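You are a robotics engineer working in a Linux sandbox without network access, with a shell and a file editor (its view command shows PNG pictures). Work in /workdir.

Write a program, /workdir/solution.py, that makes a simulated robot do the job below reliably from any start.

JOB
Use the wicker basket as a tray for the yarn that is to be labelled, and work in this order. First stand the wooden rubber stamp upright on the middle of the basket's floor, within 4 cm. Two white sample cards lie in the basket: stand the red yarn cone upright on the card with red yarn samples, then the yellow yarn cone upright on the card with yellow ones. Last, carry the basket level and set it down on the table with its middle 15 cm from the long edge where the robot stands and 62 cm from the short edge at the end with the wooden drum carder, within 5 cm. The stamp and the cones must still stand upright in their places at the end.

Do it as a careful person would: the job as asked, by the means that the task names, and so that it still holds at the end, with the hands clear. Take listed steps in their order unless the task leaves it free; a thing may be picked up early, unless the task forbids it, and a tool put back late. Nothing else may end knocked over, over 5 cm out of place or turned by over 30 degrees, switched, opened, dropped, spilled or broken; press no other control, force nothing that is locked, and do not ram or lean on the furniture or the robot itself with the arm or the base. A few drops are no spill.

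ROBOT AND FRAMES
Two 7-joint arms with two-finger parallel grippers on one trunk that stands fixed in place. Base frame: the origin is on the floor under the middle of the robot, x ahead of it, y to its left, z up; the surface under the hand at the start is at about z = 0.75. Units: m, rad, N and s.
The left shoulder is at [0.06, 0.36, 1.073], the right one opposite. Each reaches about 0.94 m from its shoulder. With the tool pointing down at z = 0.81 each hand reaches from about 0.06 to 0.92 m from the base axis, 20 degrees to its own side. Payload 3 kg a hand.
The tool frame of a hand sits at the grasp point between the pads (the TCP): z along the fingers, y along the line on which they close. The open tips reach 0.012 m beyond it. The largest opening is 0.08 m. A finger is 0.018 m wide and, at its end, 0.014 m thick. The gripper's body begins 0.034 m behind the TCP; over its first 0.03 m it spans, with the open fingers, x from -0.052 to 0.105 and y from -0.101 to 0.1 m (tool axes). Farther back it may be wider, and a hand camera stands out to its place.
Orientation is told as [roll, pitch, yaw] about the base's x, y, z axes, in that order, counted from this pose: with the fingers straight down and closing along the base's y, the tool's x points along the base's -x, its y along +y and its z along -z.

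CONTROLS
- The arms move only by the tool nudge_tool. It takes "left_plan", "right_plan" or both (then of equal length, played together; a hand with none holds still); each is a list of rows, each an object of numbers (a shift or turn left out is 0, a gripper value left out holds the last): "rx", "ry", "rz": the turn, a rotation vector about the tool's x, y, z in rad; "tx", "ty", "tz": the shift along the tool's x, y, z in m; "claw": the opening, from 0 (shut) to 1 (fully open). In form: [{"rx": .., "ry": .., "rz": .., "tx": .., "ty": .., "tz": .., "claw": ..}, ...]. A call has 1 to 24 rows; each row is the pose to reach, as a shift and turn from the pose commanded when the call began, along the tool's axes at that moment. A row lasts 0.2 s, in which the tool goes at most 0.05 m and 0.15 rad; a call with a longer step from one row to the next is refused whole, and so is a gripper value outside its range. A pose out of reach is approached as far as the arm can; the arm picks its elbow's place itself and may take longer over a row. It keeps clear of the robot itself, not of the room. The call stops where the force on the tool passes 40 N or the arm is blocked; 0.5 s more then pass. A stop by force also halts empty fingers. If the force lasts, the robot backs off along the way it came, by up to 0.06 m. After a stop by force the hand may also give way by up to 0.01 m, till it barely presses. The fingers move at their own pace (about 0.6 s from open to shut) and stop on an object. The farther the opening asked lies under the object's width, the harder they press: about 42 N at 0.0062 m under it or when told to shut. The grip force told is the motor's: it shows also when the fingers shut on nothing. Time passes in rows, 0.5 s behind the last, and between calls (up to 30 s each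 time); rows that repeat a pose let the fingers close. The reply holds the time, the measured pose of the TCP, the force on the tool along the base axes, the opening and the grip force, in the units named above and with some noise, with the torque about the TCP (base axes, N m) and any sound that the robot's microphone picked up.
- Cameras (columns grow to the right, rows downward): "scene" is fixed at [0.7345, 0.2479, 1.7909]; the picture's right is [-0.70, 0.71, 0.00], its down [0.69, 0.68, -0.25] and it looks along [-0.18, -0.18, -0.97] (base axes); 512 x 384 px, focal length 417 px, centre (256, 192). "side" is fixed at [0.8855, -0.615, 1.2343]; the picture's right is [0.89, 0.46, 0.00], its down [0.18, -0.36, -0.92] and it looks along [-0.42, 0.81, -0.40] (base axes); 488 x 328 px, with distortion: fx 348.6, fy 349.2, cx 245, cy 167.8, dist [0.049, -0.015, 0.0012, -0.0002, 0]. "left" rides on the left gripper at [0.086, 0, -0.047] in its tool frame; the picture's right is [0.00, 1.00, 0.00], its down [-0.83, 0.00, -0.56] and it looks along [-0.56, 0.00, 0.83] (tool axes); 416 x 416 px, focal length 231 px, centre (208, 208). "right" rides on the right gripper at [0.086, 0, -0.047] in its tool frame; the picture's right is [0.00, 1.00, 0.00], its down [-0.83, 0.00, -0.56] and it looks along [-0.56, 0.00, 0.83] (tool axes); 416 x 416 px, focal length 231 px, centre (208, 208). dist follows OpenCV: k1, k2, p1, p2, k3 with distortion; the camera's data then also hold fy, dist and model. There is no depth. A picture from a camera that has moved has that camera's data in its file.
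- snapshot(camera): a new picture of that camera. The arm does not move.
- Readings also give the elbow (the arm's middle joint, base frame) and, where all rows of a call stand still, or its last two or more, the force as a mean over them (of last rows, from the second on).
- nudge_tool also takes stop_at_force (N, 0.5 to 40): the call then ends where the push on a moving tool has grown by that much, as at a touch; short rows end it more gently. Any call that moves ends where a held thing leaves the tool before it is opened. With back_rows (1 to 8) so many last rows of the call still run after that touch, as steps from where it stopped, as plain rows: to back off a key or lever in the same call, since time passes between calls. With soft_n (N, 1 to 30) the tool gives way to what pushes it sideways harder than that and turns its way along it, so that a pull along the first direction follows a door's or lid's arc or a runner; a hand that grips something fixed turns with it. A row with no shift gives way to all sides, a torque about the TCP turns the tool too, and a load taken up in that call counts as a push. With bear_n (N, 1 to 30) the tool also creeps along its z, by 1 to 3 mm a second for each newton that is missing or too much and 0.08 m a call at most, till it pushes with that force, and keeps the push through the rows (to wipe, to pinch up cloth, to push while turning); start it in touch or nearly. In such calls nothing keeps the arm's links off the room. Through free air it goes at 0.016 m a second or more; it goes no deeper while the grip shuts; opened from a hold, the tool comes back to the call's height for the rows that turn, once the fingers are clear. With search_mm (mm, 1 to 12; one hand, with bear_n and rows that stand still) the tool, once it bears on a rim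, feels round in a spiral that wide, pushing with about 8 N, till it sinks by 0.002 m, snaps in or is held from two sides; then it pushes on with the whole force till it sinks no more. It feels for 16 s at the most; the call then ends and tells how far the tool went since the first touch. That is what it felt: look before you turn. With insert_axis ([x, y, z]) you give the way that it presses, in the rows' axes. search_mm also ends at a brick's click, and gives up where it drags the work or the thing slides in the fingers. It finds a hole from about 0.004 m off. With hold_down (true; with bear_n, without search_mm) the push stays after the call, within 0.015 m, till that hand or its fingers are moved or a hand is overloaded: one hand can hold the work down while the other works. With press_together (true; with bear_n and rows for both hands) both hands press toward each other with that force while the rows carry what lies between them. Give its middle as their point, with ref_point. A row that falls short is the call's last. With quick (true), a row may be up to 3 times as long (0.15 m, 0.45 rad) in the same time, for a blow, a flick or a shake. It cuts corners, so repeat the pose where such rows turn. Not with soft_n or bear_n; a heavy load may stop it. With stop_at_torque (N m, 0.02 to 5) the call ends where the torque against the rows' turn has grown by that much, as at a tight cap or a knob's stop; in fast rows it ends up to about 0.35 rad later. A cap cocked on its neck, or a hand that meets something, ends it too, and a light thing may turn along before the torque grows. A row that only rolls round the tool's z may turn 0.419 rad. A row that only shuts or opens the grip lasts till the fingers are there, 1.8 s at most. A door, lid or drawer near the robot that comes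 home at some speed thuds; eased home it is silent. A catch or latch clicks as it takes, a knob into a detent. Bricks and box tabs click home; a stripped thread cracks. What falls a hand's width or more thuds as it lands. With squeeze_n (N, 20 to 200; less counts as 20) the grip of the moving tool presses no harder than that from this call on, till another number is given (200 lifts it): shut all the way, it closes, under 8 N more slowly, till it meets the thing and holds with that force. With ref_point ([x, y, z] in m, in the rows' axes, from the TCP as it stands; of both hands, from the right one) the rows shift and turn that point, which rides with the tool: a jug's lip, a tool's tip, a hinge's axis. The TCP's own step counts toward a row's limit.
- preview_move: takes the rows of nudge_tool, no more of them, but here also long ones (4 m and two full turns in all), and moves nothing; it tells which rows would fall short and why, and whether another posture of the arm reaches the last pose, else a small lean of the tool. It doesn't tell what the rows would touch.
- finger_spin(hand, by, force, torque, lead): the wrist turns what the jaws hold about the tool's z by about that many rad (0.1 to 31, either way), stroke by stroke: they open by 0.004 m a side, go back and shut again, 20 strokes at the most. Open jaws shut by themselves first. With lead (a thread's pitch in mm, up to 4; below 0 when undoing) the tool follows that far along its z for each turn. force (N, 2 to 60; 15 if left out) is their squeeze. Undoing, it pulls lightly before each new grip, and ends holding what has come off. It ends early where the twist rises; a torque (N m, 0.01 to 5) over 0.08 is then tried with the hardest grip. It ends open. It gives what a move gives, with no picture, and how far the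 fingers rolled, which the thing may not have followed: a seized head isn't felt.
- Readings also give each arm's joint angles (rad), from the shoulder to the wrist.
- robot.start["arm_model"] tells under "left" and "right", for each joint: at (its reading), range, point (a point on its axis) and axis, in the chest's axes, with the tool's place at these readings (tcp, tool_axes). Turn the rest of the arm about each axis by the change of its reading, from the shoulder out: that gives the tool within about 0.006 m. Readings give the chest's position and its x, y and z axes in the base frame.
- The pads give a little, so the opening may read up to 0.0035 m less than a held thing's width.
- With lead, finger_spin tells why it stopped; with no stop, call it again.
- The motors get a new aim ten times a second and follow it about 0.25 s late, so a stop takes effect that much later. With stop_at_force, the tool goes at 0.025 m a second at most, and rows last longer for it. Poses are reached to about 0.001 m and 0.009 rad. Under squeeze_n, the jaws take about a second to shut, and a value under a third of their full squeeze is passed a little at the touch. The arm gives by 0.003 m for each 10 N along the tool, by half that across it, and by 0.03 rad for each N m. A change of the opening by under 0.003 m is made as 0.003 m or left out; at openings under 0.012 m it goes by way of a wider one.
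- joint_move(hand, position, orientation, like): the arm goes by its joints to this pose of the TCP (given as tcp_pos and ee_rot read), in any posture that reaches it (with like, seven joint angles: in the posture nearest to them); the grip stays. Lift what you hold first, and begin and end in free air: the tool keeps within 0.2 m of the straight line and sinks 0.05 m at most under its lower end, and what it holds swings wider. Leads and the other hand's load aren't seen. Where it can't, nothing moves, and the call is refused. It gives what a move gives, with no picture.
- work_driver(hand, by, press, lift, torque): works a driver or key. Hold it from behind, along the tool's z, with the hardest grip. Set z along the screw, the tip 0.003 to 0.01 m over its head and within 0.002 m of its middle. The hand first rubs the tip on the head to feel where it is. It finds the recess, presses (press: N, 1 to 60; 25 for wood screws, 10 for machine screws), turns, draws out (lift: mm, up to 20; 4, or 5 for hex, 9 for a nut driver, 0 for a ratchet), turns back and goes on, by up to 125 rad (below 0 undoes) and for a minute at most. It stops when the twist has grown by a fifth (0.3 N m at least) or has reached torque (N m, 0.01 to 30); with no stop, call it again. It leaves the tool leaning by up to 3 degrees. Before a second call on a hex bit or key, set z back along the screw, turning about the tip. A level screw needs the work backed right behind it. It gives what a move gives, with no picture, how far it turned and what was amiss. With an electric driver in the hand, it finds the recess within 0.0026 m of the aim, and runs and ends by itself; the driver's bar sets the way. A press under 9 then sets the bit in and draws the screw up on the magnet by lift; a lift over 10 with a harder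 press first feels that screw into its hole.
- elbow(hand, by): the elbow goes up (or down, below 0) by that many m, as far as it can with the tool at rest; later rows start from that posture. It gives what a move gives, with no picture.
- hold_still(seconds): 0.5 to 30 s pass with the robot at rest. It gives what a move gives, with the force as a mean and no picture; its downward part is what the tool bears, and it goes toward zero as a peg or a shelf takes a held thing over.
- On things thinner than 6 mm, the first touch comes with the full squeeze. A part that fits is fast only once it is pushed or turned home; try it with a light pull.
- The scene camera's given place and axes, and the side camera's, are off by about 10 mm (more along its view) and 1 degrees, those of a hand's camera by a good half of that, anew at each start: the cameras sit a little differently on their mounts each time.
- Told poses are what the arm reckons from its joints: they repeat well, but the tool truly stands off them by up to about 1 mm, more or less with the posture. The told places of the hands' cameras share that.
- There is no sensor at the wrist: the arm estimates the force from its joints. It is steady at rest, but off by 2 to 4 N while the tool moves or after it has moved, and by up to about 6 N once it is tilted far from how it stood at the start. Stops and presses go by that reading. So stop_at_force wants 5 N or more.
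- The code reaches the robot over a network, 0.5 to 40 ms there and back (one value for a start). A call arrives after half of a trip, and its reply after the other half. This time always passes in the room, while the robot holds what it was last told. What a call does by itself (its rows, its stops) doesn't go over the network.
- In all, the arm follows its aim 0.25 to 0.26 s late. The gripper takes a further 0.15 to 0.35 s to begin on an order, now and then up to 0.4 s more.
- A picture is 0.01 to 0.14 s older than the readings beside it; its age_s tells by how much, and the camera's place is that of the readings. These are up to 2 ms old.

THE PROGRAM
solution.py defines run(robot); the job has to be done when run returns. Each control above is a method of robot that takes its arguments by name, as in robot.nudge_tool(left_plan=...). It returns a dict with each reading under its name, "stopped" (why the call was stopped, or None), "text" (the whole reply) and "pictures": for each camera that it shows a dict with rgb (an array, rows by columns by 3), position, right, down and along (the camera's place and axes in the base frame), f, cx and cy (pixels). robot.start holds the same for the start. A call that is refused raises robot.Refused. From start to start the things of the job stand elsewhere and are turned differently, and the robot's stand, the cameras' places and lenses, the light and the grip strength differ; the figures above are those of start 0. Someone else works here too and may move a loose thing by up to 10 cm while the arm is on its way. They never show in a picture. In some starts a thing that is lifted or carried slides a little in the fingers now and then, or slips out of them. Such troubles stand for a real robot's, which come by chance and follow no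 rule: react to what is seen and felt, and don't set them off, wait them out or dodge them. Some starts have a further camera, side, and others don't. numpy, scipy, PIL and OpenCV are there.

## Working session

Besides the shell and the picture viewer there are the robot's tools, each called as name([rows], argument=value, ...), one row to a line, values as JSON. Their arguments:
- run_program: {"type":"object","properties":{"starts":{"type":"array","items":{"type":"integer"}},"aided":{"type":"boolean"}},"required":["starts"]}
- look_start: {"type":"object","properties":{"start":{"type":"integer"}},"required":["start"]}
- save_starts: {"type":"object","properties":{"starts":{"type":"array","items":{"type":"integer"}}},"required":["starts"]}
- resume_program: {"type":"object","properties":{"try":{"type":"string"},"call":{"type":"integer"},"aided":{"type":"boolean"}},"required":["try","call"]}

Start 0 reads:
clock: 0.0
left_tcp_pos: [0.445, 0.2987, 1.1365]
left_ee_rot: [0.0, 0.002, 0.0]
left_contact_force: [0.0, 0.0, 0.0]
left_moment: [0.0, 0.0, 0.0]
left_opening: 0.0801
left_grasp_force: 0.0
left_joint angles: [0.068, -0.531, 0.077, 2.423, 0.04, 1.25, 0.122]
left_elbow: [-0.0289, 0.36, 1.3869]
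right_tcp_pos: [0.5775, -0.1678, 1.1704]
right_ee_rot: [0.0, 0.0, -0.002]
right_contact_force: [0.0, 0.0, 0.0]
right_moment: [0.0, 0.0, 0.0]
right_opening: 0.0801
right_grasp_force: 0.0
right_joint angles: [0.265, -0.035, 0.089, 1.854, 0.003, 1.323, 0.354]
right_elbow: [0.127, -0.3339, 1.3921]
chest position: [0.0, 0.0, 1.073]
chest axes: [[1.0, -0.0002, 0.0], [0.0002, 1.0, 0.0], [0.0, 0.0, 1.0]]
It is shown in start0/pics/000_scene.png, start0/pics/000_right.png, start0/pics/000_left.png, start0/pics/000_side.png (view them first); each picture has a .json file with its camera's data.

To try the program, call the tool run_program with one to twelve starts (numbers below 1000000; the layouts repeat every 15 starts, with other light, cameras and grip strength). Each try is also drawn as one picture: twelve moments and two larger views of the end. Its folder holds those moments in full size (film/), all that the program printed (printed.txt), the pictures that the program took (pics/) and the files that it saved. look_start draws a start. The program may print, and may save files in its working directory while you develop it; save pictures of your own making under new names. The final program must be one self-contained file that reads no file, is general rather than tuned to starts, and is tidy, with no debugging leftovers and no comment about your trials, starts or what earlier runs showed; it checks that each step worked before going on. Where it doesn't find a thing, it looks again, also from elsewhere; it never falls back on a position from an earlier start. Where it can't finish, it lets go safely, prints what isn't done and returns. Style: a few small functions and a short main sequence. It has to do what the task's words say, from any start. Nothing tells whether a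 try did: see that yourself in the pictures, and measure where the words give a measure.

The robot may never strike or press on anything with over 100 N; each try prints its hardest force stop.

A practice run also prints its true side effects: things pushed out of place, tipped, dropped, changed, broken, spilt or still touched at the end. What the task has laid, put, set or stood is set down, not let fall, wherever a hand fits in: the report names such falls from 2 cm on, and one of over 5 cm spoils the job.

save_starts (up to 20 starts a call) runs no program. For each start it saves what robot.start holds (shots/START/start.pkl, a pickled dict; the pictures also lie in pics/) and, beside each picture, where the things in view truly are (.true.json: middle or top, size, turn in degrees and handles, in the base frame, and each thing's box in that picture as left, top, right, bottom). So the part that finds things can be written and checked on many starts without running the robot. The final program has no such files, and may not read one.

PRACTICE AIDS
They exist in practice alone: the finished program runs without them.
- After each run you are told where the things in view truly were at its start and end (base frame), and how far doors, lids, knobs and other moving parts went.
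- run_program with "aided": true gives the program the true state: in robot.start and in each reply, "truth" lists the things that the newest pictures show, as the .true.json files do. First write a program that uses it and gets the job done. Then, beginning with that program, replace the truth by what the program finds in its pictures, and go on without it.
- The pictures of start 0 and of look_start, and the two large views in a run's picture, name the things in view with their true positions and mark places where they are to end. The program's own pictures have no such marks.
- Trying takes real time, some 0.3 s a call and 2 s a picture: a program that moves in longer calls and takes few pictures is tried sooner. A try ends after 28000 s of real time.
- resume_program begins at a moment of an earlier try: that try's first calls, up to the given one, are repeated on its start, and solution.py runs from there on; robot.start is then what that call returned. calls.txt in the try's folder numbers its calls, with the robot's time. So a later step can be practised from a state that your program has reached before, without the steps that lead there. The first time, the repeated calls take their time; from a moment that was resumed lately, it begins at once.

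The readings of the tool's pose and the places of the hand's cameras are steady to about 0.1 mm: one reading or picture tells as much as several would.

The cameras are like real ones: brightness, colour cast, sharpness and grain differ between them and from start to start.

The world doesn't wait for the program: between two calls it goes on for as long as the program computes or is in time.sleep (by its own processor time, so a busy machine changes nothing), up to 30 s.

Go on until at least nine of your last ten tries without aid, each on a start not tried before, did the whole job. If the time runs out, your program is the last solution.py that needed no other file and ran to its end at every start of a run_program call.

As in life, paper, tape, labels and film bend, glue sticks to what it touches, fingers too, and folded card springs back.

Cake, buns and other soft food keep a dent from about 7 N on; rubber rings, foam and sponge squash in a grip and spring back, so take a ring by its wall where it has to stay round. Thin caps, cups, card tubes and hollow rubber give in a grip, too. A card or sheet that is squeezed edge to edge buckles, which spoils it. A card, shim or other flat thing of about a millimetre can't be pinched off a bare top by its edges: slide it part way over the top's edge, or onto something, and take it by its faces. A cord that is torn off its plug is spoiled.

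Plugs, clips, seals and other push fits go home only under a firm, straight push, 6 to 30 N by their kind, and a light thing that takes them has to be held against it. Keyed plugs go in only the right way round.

```bash
cd /workdir; ls -laR . | head -50; for f in start0/pics/*.json; do echo $f; cat $f; echo; done; nproc; free -g; python3 -c "import numpy, scipy, cv2, PIL; print(numpy.__version__, scipy.__version__, cv2.__version__, PIL.__version__)"; python3 --version; pip list 2>/dev/null
```

```text
.:
total 16
drwxr-xr-x  4 agent agent 4096 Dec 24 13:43 .
drwxr-xr-x 22 root  root  4096 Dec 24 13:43 ..
drwxr-xr-x  2 agent agent 4096 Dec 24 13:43 pics
drwxr-xr-x  3 agent agent 4096 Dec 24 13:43 start0

./pics:
total 8
drwxr-xr-x 2 agent agent 4096 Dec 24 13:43 .
drwxr-xr-x 4 agent agent 4096 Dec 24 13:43 ..

./start0:
total 12
drwxr-xr-x 3 agent agent 4096 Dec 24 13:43 .
drwxr-xr-x 4 agent agent 4096 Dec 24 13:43 ..
drwxr-xr-x 2 agent agent 4096 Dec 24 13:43 pics

./start0/pics:
total 1172
drwxr-xr-x 2 agent agent   4096 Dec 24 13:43 .
drwxr-xr-x 3 agent agent   4096 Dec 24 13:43 ..
-rw-r--r-- 1 agent agent    189 Jan  1  1970 000_left.json
-rw-r--r-- 1 agent agent 292342 Jan  1  1970 000_left.png
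-rw-r--r-- 1 agent agent    198 Jan  1  1970 000_right.json
-rw-r--r-- 1 agent agent 257908 Jan  1  1970 000_right.png
-rw-r--r-- 1 agent agent    197 Jan  1  1970 000_scene.json
-rw-r--r-- 1 agent agent 387209 Jan  1  1970 000_scene.png
-rw-r--r-- 1 agent agent    274 Jan  1  1970 000_side.json
-rw-r--r-- 1 agent agent 230562 Jan  1  1970 000_side.png
start0/pics/000_left.json
{"position": [0.359, 0.2979, 1.1838], "right": [0.0004, 1.0, 0.0], "down": [0.8278, -0.0004, 0.561], "along": [0.561, -0.0002, -0.8278], "f": 230.6, "cx": 208.0, "cy": 208.0, "age_s": 0.03}
start0/pics/000_right.json
{"position": [0.4923, -0.1681, 1.2187], "right": [0.0015, 1.0, -0.0001], "down": [0.8267, -0.0012, 0.5626], "along": [0.5626, -0.0009, -0.8268], "f": 230.6, "cx": 208.0, "cy": 208.0, "age_s": 0.044}
start0/pics/000_scene.json
{"position": [0.7345, 0.2479, 1.7909], "right": [-0.7011, 0.713, 0.0], "down": [0.6896, 0.6781, -0.2543], "along": [-0.1813, -0.1783, -0.9671], "f": 417.0, "cx": 256.0, "cy": 192.0, "age_s": 0.086}
start0/pics/000_side.json
{"position": [0.8855, -0.615, 1.2343], "right": [0.8897, 0.4565, 0.0], "down": [0.1839, -0.3584, -0.9153], "along": [-0.4178, 0.8143, -0.4028], "f": 348.6, "cx": 245.0, "cy": 167.8, "fy": 349.2, "dist": [0.049, -0.015, 0.0012, -0.0002, 0], "model": "radial", "age_s": 0.065}
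2
               total        used        free      shared  buff/cache   available
Mem:               3           0           3           0           0           3
Swap:              0           0           0
2.3.5 1.16.1 4.12.0 12.3.0
Python 3.13.15
```

View /workdir/start0/pics/000_scene.png

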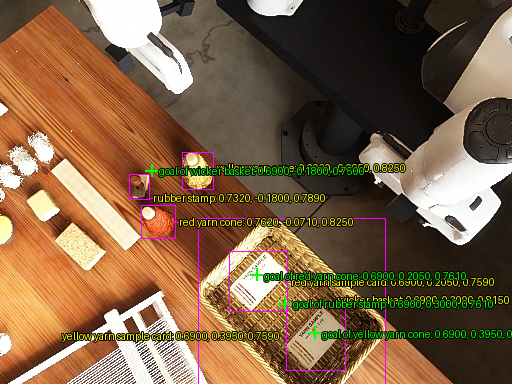

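View /workdir/start0/pics/000_right.png

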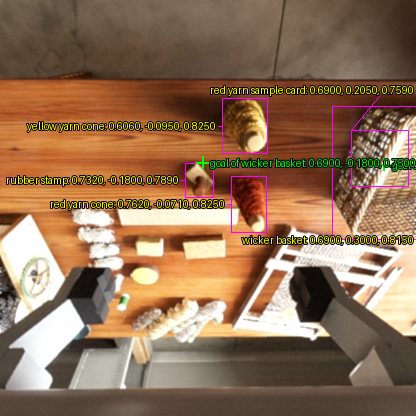

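View /workdir/start0/pics/000_left.png

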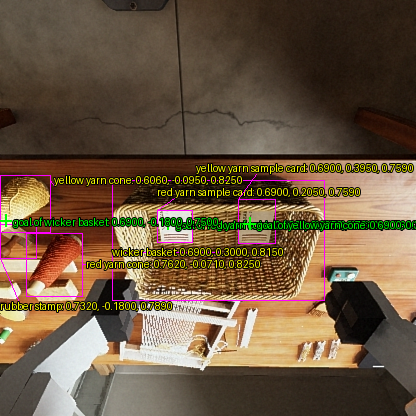

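View /workdir/start0/pics/000_side.png

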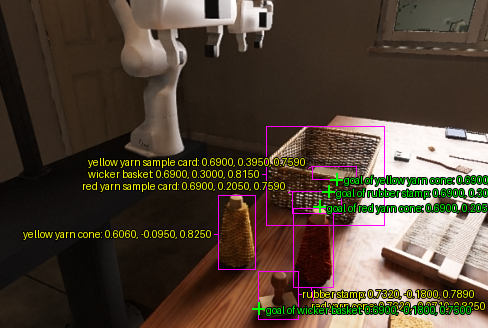

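save_starts(starts=[0,1,2,3,4,5,6,7,8,9,10,11,12,13,14,15,16,17,18,19])

```text
shots/0: start.pkl, pics/000_scene.true.json, pics/000_right.true.json, pics/000_left.true.json, pics/000_side.true.json
shots/1: start.pkl, pics/000_scene.true.json, pics/000_right.true.json, pics/000_left.true.json, pics/000_side.true.json
shots/2: start.pkl, pics/000_scene.true.json, pics/000_right.true.json, pics/000_left.true.json, pics/000_side.true.json
shots/3: start.pkl, pics/000_scene.true.json, pics/000_right.true.json, pics/000_left.true.json, pics/000_side.true.json
shots/4: start.pkl, pics/000_scene.true.json, pics/000_right.true.json, pics/000_left.true.json, pics/000_side.true.json
shots/5: start.pkl, pics/000_scene.true.json, pics/000_right.true.json, pics/000_left.true.json, pics/000_side.true.json
shots/6: start.pkl, pics/000_scene.true.json, pics/000_right.true.json, pics/000_left.true.json, pics/000_side.true.json
shots/7: start.pkl, pics/000_scene.true.json, pics/000_right.true.json, pics/000_left.true.json, pics/000_side.true.json
shots/8: start.pkl, pics/000_scene.true.json, pics/000_right.true.json, pics/000_left.true.json, pics/000_side.true.json
shots/9: start.pkl, pics/000_scene.true.json, pics/000_right.true.json, pics/000_left.true.json, pics/000_side.true.json
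shots/10: start.pkl, pics/000_scene.true.json, pics/000_right.true.json, pics/000_left.true.json, pics/000_side.true.json
shots/11: start.pkl, pics/000_scene.true.json, pics/000_right.true.json, pics/000_left.true.json, pics/000_side.true.json
shots/12: start.pkl, pics/000_scene.true.json, pics/000_right.true.json, pics/000_left.true.json, pics/000_side.true.json
shots/13: start.pkl, pics/000_scene.true.json, pics/000_right.true.json, pics/000_left.true.json, pics/000_side.true.json
shots/14: start.pkl, pics/000_scene.true.json, pics/000_right.true.json, pics/000_left.true.json, pics/000_side.true.json
shots/15: start.pkl, pics/000_scene.true.json, pics/000_right.true.json, pics/000_left.true.json, pics/000_side.true.json
shots/16: start.pkl, pics/000_scene.true.json, pics/000_right.true.json, pics/000_left.true.json, pics/000_side.true.json
shots/17: start.pkl, pics/000_scene.true.json, pics/000_right.true.json, pics/000_left.true.json, pics/000_side.true.json
shots/18: start.pkl, pics/000_scene.true.json, pics/000_right.true.json, pics/000_left.true.json, pics/000_side.true.json
shots/19: start.pkl, pics/000_scene.true.json, pics/000_right.true.json, pics/000_left.true.json, pics/000_side.true.json
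```

```bash
cd /workdir; ls -R shots/0 shots/1; cat shots/0/pics/000_scene.true.json; echo; cat shots/0/pics/000_left.true.json; python3 -c "
import pickle
s=pickle.load(open('shots/0/start.pkl','rb'))
for k,v in s.items():
    if k=='pictures':
        for c,p in v.items():
            print(c,{a:(b if a!='rgb' else b.shape) for a,b in p.items()})
    else: print(k,repr(v))
"
```

```text
shots/0:
pics
start.pkl

shots/0/pics:
000_left.json
000_left.png
000_left.true.json
000_right.json
000_right.png
000_right.true.json
000_scene.json
000_scene.png
000_scene.true.json
000_side.json
000_side.png
000_side.true.json

shots/1:
pics
start.pkl

shots/1/pics:
000_left.json
000_left.png
000_left.true.json
000_right.json
000_right.png
000_right.true.json
000_scene.json
000_scene.png
000_scene.true.json
000_side.json
000_side.png
000_side.true.json
{"time_s": 0.0, "things": [{"name": "rubber stamp", "centre": [0.732, -0.18, 0.789], "size": [0.062, 0.032, 0.078], "yaw": 39.0, "tilt": 0, "foot_top_z": [0.75, 0.828], "box": [129, 174, 149, 199]}, {"name": "wicker basket", "centre": [0.69, 0.3, 0.815], "size": [0.36, 0.25, 0.13], "yaw": -90.0, "tilt": 0, "foot_top_z": [0.75, 0.88], "box": [198, 218, 385, 384]}, {"name": "red yarn cone", "centre": [0.762, -0.071, 0.825], "size": [0.069, 0.069, 0.15], "yaw": -86.0, "tilt": 0, "foot_top_z": [0.75, 0.9], "box": [141, 205, 175, 238]}, {"name": "red yarn sample card", "centre": [0.69, 0.205, 0.759], "size": [0.127, 0.076, 0.002], "yaw": 180.0, "tilt": 0, "foot_top_z": [0.758, 0.76], "box": [229, 251, 287, 311]}, {"name": "yellow yarn cone", "centre": [0.606, -0.095, 0.825], "size": [0.073, 0.073, 0.15], "yaw": 97.0, "tilt": 0, "foot_top_z": [0.75, 0.9], "box": [182, 152, 213, 189]}, {"name": "yellow yarn sample card", "centre": [0.69, 0.395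, 0.759], "size": [0.127, 0.076, 0.002], "yaw": 180.0, "tilt": 0, "foot_top_z": [0.758, 0.76], "box": [286, 306, 345, 370]}, {"name": "pine table front strip", "top": [0.67, 0.15, 0.75], "size": [1.2, 0.22], "yaw": -90.0}]}
{"time_s": 0.0, "things": [{"name": "rubber stamp", "centre": [0.732, -0.18, 0.789], "size": [0.062, 0.032, 0.078], "yaw": 39.0, "tilt": 0, "foot_top_z": [0.75, 0.828], "box": [0, 224, 36, 258]}, {"name": "wicker basket", "centre": [0.69, 0.3, 0.815], "size": [0.36, 0.25, 0.13], "yaw": -90.0, "tilt": 0, "foot_top_z": [0.75, 0.88], "box": [112, 180, 324, 300]}, {"name": "red yarn cone", "centre": [0.762, -0.071, 0.825], "size": [0.069, 0.069, 0.15], "yaw": -86.0, "tilt": 0, "foot_top_z": [0.75, 0.9], "box": [26, 233, 82, 296]}, {"name": "red yarn sample card", "centre": [0.69, 0.205, 0.759], "size": [0.127, 0.076, 0.002], "yaw": 180.0, "tilt": 0, "foot_top_z": [0.758, 0.76], "box": [157, 210, 192, 242]}, {"name": "yellow yarn cone", "centre": [0.606, -0.095, 0.825], "size": [0.073, 0.073, 0.15], "yaw": 97.0, "tilt": 0, "foot_top_z": [0.75, 0.9], "box": [0, 175, 50, 232]}, {"name": "yellow yarn sample card", "centre": [0.69, 0.395, 0.759], "size": [0.127, 0.076, 0.002], "yaw": 180.0, "tilt": 0, "foot_top_z": [0.758, 0.76], "box": [238, 199, 275, 243]}, {"name": "pine table front strip", "top": [0.67, 0.15, 0.75], "size": [1.2, 0.22], "yaw": -90.0}]}stopped None
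text 'clock: 0.0\nleft_tcp_pos: [0.445, 0.2987, 1.1365]\nleft_ee_rot: [0.0, 0.002, 0.0]\nleft_contact_force: [0.0, 0.0, 0.0]\nleft_moment: [0.0, 0.0, 0.0]\nleft_opening: 0.0801\nleft_grasp_force: 0.0\nleft_joint angles: [0.068, -0.531, 0.077, 2.423, 0.04, 1.25, 0.122]\nleft_elbow: [-0.0289, 0.36, 1.3869]\nright_tcp_pos: [0.5775, -0.1678, 1.1704]\nright_ee_rot: [0.0, 0.0, -0.002]\nright_contact_force: [0.0, 0.0, 0.0]\nright_moment: [0.0, 0.0, 0.0]\nright_opening: 0.0801\nright_grasp_force: 0.0\nright_joint angles: [0.265, -0.035, 0.089, 1.854, 0.003, 1.323, 0.354]\nright_elbow: [0.127, -0.3339, 1.3921]\nchest position: [0.0, 0.0, 1.073]\nchest axes: [[1.0, -0.0002, 0.0], [0.0002, 1.0, 0.0], [0.0, 0.0, 1.0]]'
clock 0.0
left_tcp_pos [0.445, 0.2987, 1.1365]
left_ee_rot [0.0, 0.002, 0.0]
left_contact_force [0.0, 0.0, 0.0]
left_moment [0.0, 0.0, 0.0]
left_opening 0.0801
left_grasp_force 0.0
left_joint angles [0.068, -0.531, 0.077, 2.423, 0.04, 1.25, 0.122]
left_elbow [-0.0289, 0.36, 1.3869]
right_tcp_pos [0.5775, -0.1678, 1.1704]
right_ee_rot [0.0, 0.0, -0.002]
right_contact_force [0.0, 0.0, 0.0]
right_moment [0.0, 0.0, 0.0]
right_opening 0.0801
right_grasp_force 0.0
right_joint angles [0.265, -0.035, 0.089, 1.854, 0.003, 1.323, 0.354]
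right_elbow [0.127, -0.3339, 1.3921]
chest position [0.0, 0.0, 1.073]
chest axes [[1.0, -0.0002, 0.0], [0.0002, 1.0, 0.0], [0.0, 0.0, 1.0]]
scene {'position': array([0.7345, 0.2479, 1.7909]), 'right': array([-0.7011,  0.713 ,  0.    ]), 'down': array([ 0.6896,  0.6781, -0.2543]), 'along': array([-0.1813, -0.1783, -0.9671]), 'f': 417.0, 'cx': 256.0, 'cy': 192.0, 'age_s': 0.086, 'rgb': (384, 512, 3)}
right {'position': array([ 0.4923, -0.1681,  1.2187]), 'right': array([ 1.5e-03,  1.0e+00, -1.0e-04]), 'down': array([ 0.8267, -0.0012,  0.5626]), 'along': array([ 0.5626, -0.0009, -0.8268]), 'f': 230.6, 'cx': 208.0, 'cy': 208.0, 'age_s': 0.044, 'rgb': (416, 416, 3)}
left {'position': array([0.359 , 0.2979, 1.1838]), 'right': array([4.e-04, 1.e+00, 0.e+00]), 'down': array([ 8.278e-01, -4.000e-04,  5.610e-01]), 'along': array([ 5.610e-01, -2.000e-04, -8.278e-01]), 'f': 230.6, 'cx': 208.0, 'cy': 208.0, 'age_s': 0.03, 'rgb': (416, 416, 3)}
side {'position': array([ 0.8855, -0.615 ,  1.2343]), 'right': array([0.8897, 0.4565, 0.    ]), 'down': array([ 0.1839, -0.3584, -0.9153]), 'along': array([-0.4178,  0.8143, -0.4028]), 'f': 348.6, 'cx': 245.0, 'cy': 167.8, 'fy': 349.2, 'dist': array([ 0.049 , -0.015 ,  0.0012, -0.0002,  0.    ]), 'model': 'radial', 'age_s': 0.065, 'rgb': (328, 488, 3)}
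arm_model {'left': {'at': [0.06772, -0.53093, 0.07679, 2.42339, 0.04102, 1.24983, 0.1213], 'range': [[-2.86234, 2.86234], [-1.72788, 1.72788], [-2.86234, 2.86234], [0.10472, 3.03687], [-2.86234, 2.86234], [-0.57596, 3.12414], [-3.64774, 2.07694]], 'point': [[0.06, 0.36, 0.0], [0.06, 0.36, 0.0], [-0.0996, 0.3708, 0.2725], [-0.0293, 0.3597, 0.3141], [0.3578, 0.3093, 0.2706], [0.3578, 0.3093, 0.2706], [0.445, 0.2987, 0.1634]], 'axis': [[0.0, 0.0, -1.0], [0.0676, 0.9977, 0.0], [0.5052, -0.0342, -0.8623], [0.1334, 0.9903, 0.0388], [-0.9415, 0.1144, 0.3171], [0.1206, 0.9927, 0.0], [0.0016, -0.0002, 1.0]], 'slides': [False, False, False, False, False, False, False], 'tcp': [0.4448, 0.2987, 0.0634], 'tool_axes': [[-1.0, -0.0005, 0.0016], [-0.0005, 1.0, 0.0002], [-0.0016, 0.0002, -1.0]]}, 'right': {'at': [0.26529, -0.03438, 0.08901, 1.85267, 0.00314, 1.32331, 0.35413], 'range': [[-2.86234, 2.86234], [-1.72788, 1.72788], [-2.86234, 2.86234], [0.10472, 3.03687], [-2.86234, 2.86234], [-0.57596, 3.12414], [-3.64774, 2.07694]], 'point': [[0.06, -0.36, 0.0], [0.06, -0.36, 0.0], [0.0495, -0.3628, 0.3158], [0.1268, -0.3342, 0.3186], [0.495, -0.1982, 0.3045], [0.495, -0.1982, 0.3045], [0.5776, -0.1677, 0.1975]], 'axis': [[0.0, 0.0, 1.0], [-0.2622, 0.965, 0.0], [-0.0332, -0.009, 0.9994], [-0.3468, 0.9379, -0.0031], [0.9096, 0.3355, -0.2451], [-0.3461, 0.9382, 0.0], [0.0, 0.0, -1.0]], 'slides': [False, False, False, False, False, False, False], 'tcp': [0.5776, -0.1677, 0.0975], 'tool_axes': [[-1.0, 0.0007, 0.0], [0.0007, 1.0, 0.0], [0.0, 0.0, -1.0]]}}
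```

```bash
cd /workdir; cat > t_list.py <<'E'
import pickle, json, glob, sys
for i in range(20):
    s=pickle.load(open(f'shots/{i}/start.pkl','rb'))
    th={}
    for f in glob.glob(f'shots/{i}/pics/*.true.json'):
        for t in json.load(open(f))['things']: th[t['name']]=t
    print('==',i,list(s['pictures']), s['left_tcp_pos'],s['left_ee_rot'],s['right_tcp_pos'],s['right_ee_rot'],s['chest position'], s['pictures']['scene']['position'],s['pictures']['scene']['f'],s['pictures']['scene']['rgb'].shape, s['pictures']['left']['f'],s['pictures']['left']['rgb'].shape)
    for n in sorted(th):
        t=th[n]; print('   ',n,t.get('centre',t.get('top')),t['size'],t['yaw'])
E
python3 t_list.py
```

```text
== 0 ['scene', 'right', 'left', 'side'] [0.445, 0.2987, 1.1365] [0.0, 0.002, 0.0] [0.5775, -0.1678, 1.1704] [0.0, 0.0, -0.002] [0.0, 0.0, 1.073] [0.7345 0.2479 1.7909] 417.0 (384, 512, 3) 230.6 (416, 416, 3)
    pine table front strip [0.67, 0.15, 0.75] [1.2, 0.22] -90.0
    red yarn cone [0.762, -0.071, 0.825] [0.069, 0.069, 0.15] -86.0
    red yarn sample card [0.69, 0.205, 0.759] [0.127, 0.076, 0.002] 180.0
    rubber stamp [0.732, -0.18, 0.789] [0.062, 0.032, 0.078] 39.0
    wicker basket [0.69, 0.3, 0.815] [0.36, 0.25, 0.13] -90.0
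    yellow yarn cone [0.606, -0.095, 0.825] [0.073, 0.073, 0.15] 97.0
    yellow yarn sample card [0.69, 0.395, 0.759] [0.127, 0.076, 0.002] 180.0
== 1 ['scene', 'right', 'left', 'side'] [0.5322, 0.2561, 1.1732] [0.0, 0.0, 0.005] [0.6143, -0.2188, 1.1108] [0.0, -0.004, -0.002] [-0.0001, 0.0001, 1.0729] [0.6422 0.4209 1.7601] 382.4 (384, 512, 3) 230.6 (416, 416, 3)
    pine table front strip [0.62, 0.15, 0.75] [1.2, 0.22] -90.0
    red yarn cone [0.726, -0.009, 0.825] [0.069, 0.069, 0.15] -116.0
    red yarn sample card [0.64, 0.205, 0.759] [0.127, 0.076, 0.002] 180.0
    rubber stamp [0.642, -0.22, 0.789] [0.062, 0.032, 0.078] -152.0
    sanding block [0.89, -0.17, 0.765] [0.11, 0.062, 0.03] -86.0
    wicker basket [0.64, 0.3, 0.815] [0.36, 0.25, 0.13] -90.0
    wide shed stick [0.795, -0.235, 0.754] [0.3, 0.05, 0.008] -90.0
    yellow yarn cone [0.549, -0.102, 0.825] [0.073, 0.073, 0.15] 70.0
    yellow yarn sample card [0.64, 0.395, 0.759] [0.127, 0.076, 0.002] 180.0
== 2 ['scene', 'right', 'left', 'side'] [0.5652, 0.2668, 1.0788] [0.0, 0.0, 0.0] [0.5663, -0.1532, 1.1007] [0.0, 0.0, 0.0] [0.0, -0.0, 1.0729] [0.7674 0.194  1.8573] 440.3 (384, 512, 3) 230.6 (416, 416, 3)
    pine table front strip [0.67, 0.05, 0.75] [1.2, 0.22] -90.0
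    red yarn cone [0.739, -0.111, 0.825] [0.069, 0.069, 0.15] 49.0
    red yarn sample card [0.726, 0.209, 0.759] [0.127, 0.076, 0.002] -175.0
    rubber stamp [0.699, -0.354, 0.789] [0.062, 0.032, 0.078] -105.0
    wicker basket [0.718, 0.304, 0.815] [0.36, 0.25, 0.13] -85.0
    yellow yarn cone [0.589, -0.231, 0.825] [0.073, 0.073, 0.15] -62.0
    yellow yarn sample card [0.71, 0.399, 0.759] [0.127, 0.076, 0.002] -175.0
== 3 ['scene', 'right', 'left', 'side'] [0.5428, 0.4359, 1.1127] [0.0, 0.0, 0.0] [0.6084, -0.1338, 1.0751] [-0.002, -0.002, 0.003] [0.0, 0.0002, 1.0732] [0.8568 0.254  1.7846] 472.1 (384, 512, 3) 230.6 (416, 416, 3)
    pine table front strip [0.62, 0.15, 0.75] [1.2, 0.22] -90.0
    red yarn cone [0.673, 0.016, 0.825] [0.069, 0.069, 0.15] -11.0
    red yarn sample card [0.594, 0.461, 0.759] [0.127, 0.076, 0.002] 10.0
    rubber stamp [0.656, -0.179, 0.789] [0.062, 0.032, 0.078] 153.0
    sanding block [0.89, -0.17, 0.765] [0.11, 0.062, 0.03] -86.0
    wicker basket [0.61, 0.367, 0.815] [0.36, 0.25, 0.13] 100.0
    wide shed stick [0.795, -0.235, 0.754] [0.3, 0.05, 0.008] -90.0
    yellow yarn cone [0.551, -0.076, 0.825] [0.073, 0.073, 0.15] 71.0
    yellow yarn sample card [0.626, 0.273, 0.759] [0.127, 0.076, 0.002] 10.0
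== 4 ['scene', 'right', 'left', 'side'] [0.5475, 0.3687, 1.1449] [0.0, 0.002, 0.003] [0.5889, -0.1883, 1.1164] [0.0, 0.0, 0.0] [-0.0001, 0.0, 1.0729] [0.6785 0.0367 1.8139] 452.8 (384, 512, 3) 230.6 (416, 416, 3)
    pine table front strip [0.72, 0.1, 0.75] [1.2, 0.22] -90.0
    red yarn cone [0.809, -0.061, 0.825] [0.069, 0.069, 0.15] 110.0
    red yarn sample card [0.702, 0.38, 0.759] [0.127, 0.076, 0.002] -3.0
    rubber stamp [0.769, -0.217, 0.789] [0.062, 0.032, 0.078] -97.0
    wicker basket [0.696, 0.285, 0.815] [0.36, 0.25, 0.13] 87.0
    yellow yarn cone [0.677, -0.089, 0.825] [0.073, 0.073, 0.15] 20.0
    yellow yarn sample card [0.69, 0.19, 0.759] [0.127, 0.076, 0.002] -3.0
== 5 ['scene', 'right', 'left', 'side'] [0.6081, 0.2313, 1.1641] [0.0, 0.0, 0.0] [0.5104, -0.3021, 1.1538] [0.0, 0.0, 0.0] [-0.0001, -0.0001, 1.0729] [ 0.812  -0.0124  1.759 ] 527.5 (384, 512, 3) 230.6 (416, 416, 3)
    pine table front strip [0.67, 0.05, 0.75] [1.2, 0.22] -90.0
    red yarn cone [0.742, -0.167, 0.825] [0.069, 0.069, 0.15] -83.0
    red yarn sample card [0.676, 0.203, 0.759] [0.127, 0.076, 0.002] 10.0
    rubber stamp [0.71, -0.282, 0.789] [0.062, 0.032, 0.078] 106.0
    wicker basket [0.693, 0.109, 0.815] [0.36, 0.25, 0.13] 100.0
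    yellow yarn cone [0.618, -0.194, 0.825] [0.073, 0.073, 0.15] 84.0
    yellow yarn sample card [0.71, 0.015, 0.759] [0.127, 0.076, 0.002] 10.0
== 6 ['scene', 'right', 'left', 'side'] [0.5773, 0.3212, 1.1196] [0.0, 0.0, 0.0] [0.578, -0.1331, 1.0654] [0.0, 0.002, -0.002] [-0.0001, -0.0, 1.0731] [0.8928 0.1244 1.7429] 502.9 (384, 512, 3) 230.6 (416, 416, 3)
    pine table front strip [0.62, 0.15, 0.75] [1.2, 0.22] -90.0
    red yarn cone [0.735, -0.011, 0.825] [0.069, 0.069, 0.15] -157.0
    red yarn sample card [0.606, 0.402, 0.759] [0.127, 0.076, 0.002] -3.0
    rubber stamp [0.647, -0.157, 0.789] [0.062, 0.032, 0.078] 147.0
    sanding block [0.89, -0.17, 0.765] [0.11, 0.062, 0.03] -86.0
    wicker basket [0.602, 0.307, 0.815] [0.36, 0.25, 0.13] 87.0
    wide shed stick [0.795, -0.235, 0.754] [0.3, 0.05, 0.008] -90.0
    yellow yarn cone [0.616, -0.036, 0.825] [0.073, 0.073, 0.15] -135.0
    yellow yarn sample card [0.598, 0.212, 0.759] [0.127, 0.076, 0.002] -3.0
== 7 ['scene', 'right', 'left', 'side'] [0.532, 0.2886, 1.0861] [0.0, 0.002, -0.002] [0.6455, -0.1796, 1.0939] [0.0, 0.0, 0.0] [-0.0, 0.0001, 1.073] [0.7307 0.3119 1.7979] 405.5 (384, 512, 3) 230.6 (416, 416, 3)
    red yarn cone [0.734, -0.033, 0.825] [0.069, 0.069, 0.15] -115.0
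    red yarn sample card [0.629, 0.205, 0.759] [0.127, 0.076, 0.002] 176.0
    rubber stamp [0.711, -0.134, 0.789] [0.062, 0.032, 0.078] 134.0
    sanding block [0.89, -0.22, 0.765] [0.11, 0.062, 0.03] -86.0
    wicker basket [0.636, 0.3, 0.815] [0.36, 0.25, 0.13] -94.0
    wide shed stick [0.795, -0.285, 0.754] [0.3, 0.05, 0.008] -90.0
    yellow yarn cone [0.598, -0.006, 0.825] [0.073, 0.073, 0.15] 41.0
    yellow yarn sample card [0.643, 0.395, 0.759] [0.127, 0.076, 0.002] 176.0
== 8 ['scene', 'right', 'left', 'side'] [0.5191, 0.421, 1.1412] [0.0, 0.0, 0.0] [0.4065, -0.059, 1.0956] [0.0, 0.0, 0.0] [-0.0001, 0.0001, 1.0731] [0.8501 0.0445 1.8458] 398.8 (384, 512, 3) 230.6 (416, 416, 3)
    pine table front strip [0.62, 0.1, 0.75] [1.2, 0.22] -90.0
    red yarn cone [0.706, -0.055, 0.825] [0.069, 0.069, 0.15] 13.0
    red yarn sample card [0.631, 0.362, 0.759] [0.127, 0.076, 0.002] -178.0
    rubber stamp [0.587, -0.171, 0.789] [0.062, 0.032, 0.078] -159.0
    wicker basket [0.628, 0.457, 0.815] [0.36, 0.25, 0.13] -88.0
    yellow yarn cone [0.551, -0.07, 0.825] [0.073, 0.073, 0.15] -49.0
    yellow yarn sample card [0.625, 0.552, 0.759] [0.127, 0.076, 0.002] -178.0
== 9 ['scene', 'right', 'left', 'side'] [0.4697, 0.222, 1.1671] [0.0, 0.0, -0.001] [0.5076, -0.1559, 1.0891] [0.002, 0.0, 0.002] [-0.0002, -0.0002, 1.073] [ 0.7315 -0.1325  1.7552] 425.4 (384, 512, 3) 230.6 (416, 416, 3)
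    pine table front strip [0.67, 0.05, 0.75] [1.2, 0.22] -90.0
    red yarn cone [0.776, -0.092, 0.825] [0.069, 0.069, 0.15] 28.0
    red yarn sample card [0.69, 0.105, 0.759] [0.127, 0.076, 0.002] 180.0
    rubber stamp [0.629, -0.253, 0.789] [0.062, 0.032, 0.078] -34.0
    wicker basket [0.69, 0.2, 0.815] [0.36, 0.25, 0.13] -90.0
    yellow yarn cone [0.586, -0.09, 0.825] [0.073, 0.073, 0.15] 83.0
    yellow yarn sample card [0.69, 0.295, 0.759] [0.127, 0.076, 0.002] 180.0
== 10 ['scene', 'right', 'left', 'side'] [0.4681, 0.2558, 1.1325] [0.0, 0.0, 0.0] [0.5939, -0.2352, 1.0677] [0.0, 0.0, 0.0] [0.0, -0.0, 1.0731] [0.6876 0.3835 1.7994] 354.3 (384, 512, 3) 230.6 (416, 416, 3)
    pine table front strip [0.72, 0.1, 0.75] [1.2, 0.22] -90.0
    red yarn cone [0.767, -0.046, 0.825] [0.069, 0.069, 0.15] -49.0
    red yarn sample card [0.763, 0.397, 0.759] [0.127, 0.076, 0.002] 5.0
    rubber stamp [0.724, -0.265, 0.789] [0.062, 0.032, 0.078] 103.0
    wicker basket [0.771, 0.302, 0.815] [0.36, 0.25, 0.13] 95.0
    wide shed stick [0.895, -0.285, 0.754] [0.3, 0.05, 0.008] -90.0
    yellow yarn cone [0.635, -0.15, 0.825] [0.073, 0.073, 0.15] 20.0
    yellow yarn sample card [0.779, 0.207, 0.759] [0.127, 0.076, 0.002] 5.0
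== 11 ['scene', 'right', 'left', 'side'] [0.5573, 0.3446, 1.167] [0.0, 0.0, 0.0] [0.5853, -0.1619, 1.1471] [0.0, 0.0, 0.0] [0.0001, 0.0001, 1.0728] [0.6634 0.0191 1.8691] 419.5 (384, 512, 3) 230.6 (416, 416, 3)
    pine table front strip [0.67, 0.05, 0.75] [1.2, 0.22] -90.0
    red yarn cone [0.735, -0.102, 0.825] [0.069, 0.069, 0.15] -73.0
    red yarn sample card [0.678, 0.399, 0.759] [0.127, 0.076, 0.002] 1.0
    rubber stamp [0.61, -0.332, 0.789] [0.062, 0.032, 0.078] 87.0
    wicker basket [0.679, 0.304, 0.815] [0.36, 0.25, 0.13] 91.0
    yellow yarn cone [0.581, -0.19, 0.825] [0.073, 0.073, 0.15] -155.0
    yellow yarn sample card [0.68, 0.209, 0.759] [0.127, 0.076, 0.002] 1.0
== 12 ['scene', 'right', 'left', 'side'] [0.5732, 0.3244, 1.1689] [0.0, 0.0, 0.0] [0.5284, -0.1545, 1.1407] [0.0, 0.0, 0.0] [-0.0002, 0.0, 1.0731] [0.8039 0.1737 1.8461] 445.7 (384, 512, 3) 230.6 (416, 416, 3)
    pine table front strip [0.67, 0.1, 0.75] [1.2, 0.22] -90.0
    red yarn cone [0.759, 0.062, 0.825] [0.069, 0.069, 0.15] -74.0
    red yarn sample card [0.645, 0.477, 0.759] [0.127, 0.076, 0.002] 6.0
    rubber stamp [0.727, -0.18, 0.789] [0.062, 0.032, 0.078] -4.0
    wicker basket [0.656, 0.383, 0.815] [0.36, 0.25, 0.13] 96.0
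    yellow yarn cone [0.645, -0.012, 0.825] [0.073, 0.073, 0.15] 31.0
    yellow yarn sample card [0.667, 0.289, 0.759] [0.127, 0.076, 0.002] 6.0
== 13 ['scene', 'right', 'left', 'side'] [0.4463, 0.2539, 1.0974] [0.0, 0.0, 0.0] [0.5109, -0.1897, 1.0826] [0.0, 0.002, 0.0] [-0.0001, 0.0001, 1.0729] [0.6859 0.3846 1.753 ] 403.5 (384, 512, 3) 230.6 (416, 416, 3)
    pine table front strip [0.62, 0.05, 0.75] [1.2, 0.22] -90.0
    red yarn cone [0.667, -0.076, 0.825] [0.069, 0.069, 0.15] -68.0
    red yarn sample card [0.607, 0.345, 0.759] [0.127, 0.076, 0.002] 8.0
    rubber stamp [0.601, -0.248, 0.789] [0.062, 0.032, 0.078] 46.0
    wicker basket [0.62, 0.251, 0.815] [0.36, 0.25, 0.13] 98.0
    yellow yarn cone [0.552, -0.059, 0.825] [0.073, 0.073, 0.15] -50.0
    yellow yarn sample card [0.633, 0.157, 0.759] [0.127, 0.076, 0.002] 8.0
== 14 ['scene', 'right', 'left', 'side'] [0.5062, 0.219, 1.1457] [0.002, -0.007, -0.005] [0.5578, -0.1827, 1.0789] [0.0, 0.0, 0.0] [0.0001, 0.0, 1.0733] [0.6553 0.1612 1.8204] 352.3 (384, 512, 3) 230.6 (416, 416, 3)
    pine table front strip [0.67, 0.1, 0.75] [1.2, 0.22] -90.0
    red yarn cone [0.733, 0.0, 0.825] [0.069, 0.069, 0.15] -22.0
    red yarn sample card [0.68, 0.194, 0.759] [0.127, 0.076, 0.002] 176.0
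    rubber stamp [0.689, -0.245, 0.789] [0.062, 0.032, 0.078] -142.0
    wicker basket [0.686, 0.289, 0.815] [0.36, 0.25, 0.13] -94.0
    wide shed stick [0.845, -0.285, 0.754] [0.3, 0.05, 0.008] -90.0
    yellow yarn cone [0.623, -0.15, 0.825] [0.073, 0.073, 0.15] -74.0
    yellow yarn sample card [0.692, 0.384, 0.759] [0.127, 0.076, 0.002] 176.0
== 15 ['scene', 'right', 'left', 'side'] [0.4881, 0.2354, 1.0674] [0.0, 0.0, 0.0] [0.5354, -0.1637, 1.1724] [0.0, 0.0, -0.002] [-0.0, 0.0001, 1.0728] [0.4579 0.2216 1.7833] 414.2 (384, 512, 3) 230.6 (416, 416, 3)
    pine table front strip [0.67, 0.15, 0.75] [1.2, 0.22] -90.0
    red yarn cone [0.762, -0.071, 0.825] [0.069, 0.069, 0.15] -86.0
    red yarn sample card [0.69, 0.205, 0.759] [0.127, 0.076, 0.002] 180.0
    rubber stamp [0.732, -0.18, 0.789] [0.062, 0.032, 0.078] 39.0
    wicker basket [0.69, 0.3, 0.815] [0.36, 0.25, 0.13] -90.0
    yellow yarn cone [0.606, -0.095, 0.825] [0.073, 0.073, 0.15] 97.0
    yellow yarn sample card [0.69, 0.395, 0.759] [0.127, 0.076, 0.002] 180.0
== 16 ['scene', 'right', 'left', 'side'] [0.5233, 0.3787, 1.1286] [0.0, -0.002, 0.002] [0.511, -0.1115, 1.1322] [0.0, 0.0, 0.002] [0.0001, 0.0001, 1.0729] [ 0.6065 -0.011   1.811 ] 381.1 (384, 512, 3) 230.6 (416, 416, 3)
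    pine table front strip [0.62, 0.15, 0.75] [1.2, 0.22] -90.0
    red yarn cone [0.726, -0.009, 0.825] [0.069, 0.069, 0.15] -116.0
    red yarn sample card [0.64, 0.205, 0.759] [0.127, 0.076, 0.002] 180.0
    rubber stamp [0.642, -0.22, 0.789] [0.062, 0.032, 0.078] -152.0
    wicker basket [0.64, 0.3, 0.815] [0.36, 0.25, 0.13] -90.0
    yellow yarn cone [0.549, -0.102, 0.825] [0.073, 0.073, 0.15] 70.0
    yellow yarn sample card [0.64, 0.395, 0.759] [0.127, 0.076, 0.002] 180.0
== 17 ['scene', 'right', 'left', 'side'] [0.5131, 0.2755, 1.1185] [0.002, 0.0, 0.002] [0.5575, -0.2372, 1.1223] [0.0, 0.0, 0.0] [-0.0, 0.0, 1.0731] [0.5923 0.1751 1.8661] 314.7 (384, 512, 3) 230.6 (416, 416, 3)
    pine table front strip [0.67, 0.05, 0.75] [1.2, 0.22] -90.0
    red yarn cone [0.739, -0.111, 0.825] [0.069, 0.069, 0.15] 49.0
    red yarn sample card [0.726, 0.209, 0.759] [0.127, 0.076, 0.002] -175.0
    rubber stamp [0.699, -0.354, 0.789] [0.062, 0.032, 0.078] -105.0
    wicker basket [0.718, 0.304, 0.815] [0.36, 0.25, 0.13] -85.0
    yellow yarn cone [0.589, -0.231, 0.825] [0.073, 0.073, 0.15] -62.0
    yellow yarn sample card [0.71, 0.399, 0.759] [0.127, 0.076, 0.002] -175.0
== 18 ['scene', 'right', 'left', 'side'] [0.4338, 0.3122, 1.0974] [0.0, 0.0, 0.0] [0.4074, -0.0491, 1.0835] [0.0, 0.0, 0.0] [0.0001, -0.0, 1.0731] [0.7504 0.3461 1.8016] 440.2 (384, 512, 3) 230.6 (416, 416, 3)
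    pine table front strip [0.62, 0.15, 0.75] [1.2, 0.22] -90.0
    red yarn cone [0.673, 0.016, 0.825] [0.069, 0.069, 0.15] -11.0
    red yarn sample card [0.594, 0.461, 0.759] [0.127, 0.076, 0.002] 10.0
    rubber stamp [0.656, -0.179, 0.789] [0.062, 0.032, 0.078] 153.0
    wicker basket [0.61, 0.367, 0.815] [0.36, 0.25, 0.13] 100.0
    yellow yarn cone [0.551, -0.076, 0.825] [0.073, 0.073, 0.15] 71.0
    yellow yarn sample card [0.626, 0.273, 0.759] [0.127, 0.076, 0.002] 10.0
== 19 ['scene', 'right', 'left', 'side'] [0.4869, 0.3088, 1.105] [0.0, 0.002, 0.0] [0.554, -0.2116, 1.1457] [0.0, 0.0, 0.0] [0.0, 0.0001, 1.0731] [0.9165 0.2229 1.7653] 488.7 (384, 512, 3) 230.6 (416, 416, 3)
    pine table front strip [0.72, 0.1, 0.75] [1.2, 0.22] -90.0
    red yarn cone [0.809, -0.061, 0.825] [0.069, 0.069, 0.15] 110.0
    red yarn sample card [0.702, 0.38, 0.759] [0.127, 0.076, 0.002] -3.0
    rubber stamp [0.769, -0.217, 0.789] [0.062, 0.032, 0.078] -97.0
    wicker basket [0.696, 0.285, 0.815] [0.36, 0.25, 0.13] 87.0
    yellow yarn cone [0.677, -0.089, 0.825] [0.073, 0.073, 0.15] 20.0
    yellow yarn sample card [0.69, 0.19, 0.759] [0.127, 0.076, 0.002] -3.0
```

```bash
cd /workdir; mkdir -p v; cat > t_mont.py <<'E'
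import pickle, sys, numpy as np, cv2
def mont(cam, ids, cols, out, sc=1):
    ims=[]
    for i in ids:
        s=pickle.load(open(f'shots/{i}/start.pkl','rb'))
        if cam not in s['pictures']: continue
        im=s['pictures'][cam]['rgb'][:,:,::-1].copy()
        cv2.putText(im,str(i),(5,20),0,0.7,(0,255,0),2)
        ims.append(im)
    h=max(i.shape[0] for i in ims); w=max(i.shape[1] for i in ims)
    rows=(len(ims)+cols-1)//cols
    M=np.zeros((rows*h,cols*w,3),np.uint8)
    for k,im in enumerate(ims):
        M[k//cols*h:k//cols*h+im.shape[0],k%cols*w:k%cols*w+im.shape[1]]=im
    cv2.imwrite(out,M)
mont('scene',range(0,9),3,'v/scene_a.png')
mont('scene',range(9,18),3,'v/scene_b.png')
mont('left',range(0,12),4,'v/left_a.png')
mont('right',range(0,12),4,'v/right_a.png')
mont('side',range(0,20),3,'v/side_a.png')
E
python3 t_mont.py
```

```text
(no output)
```

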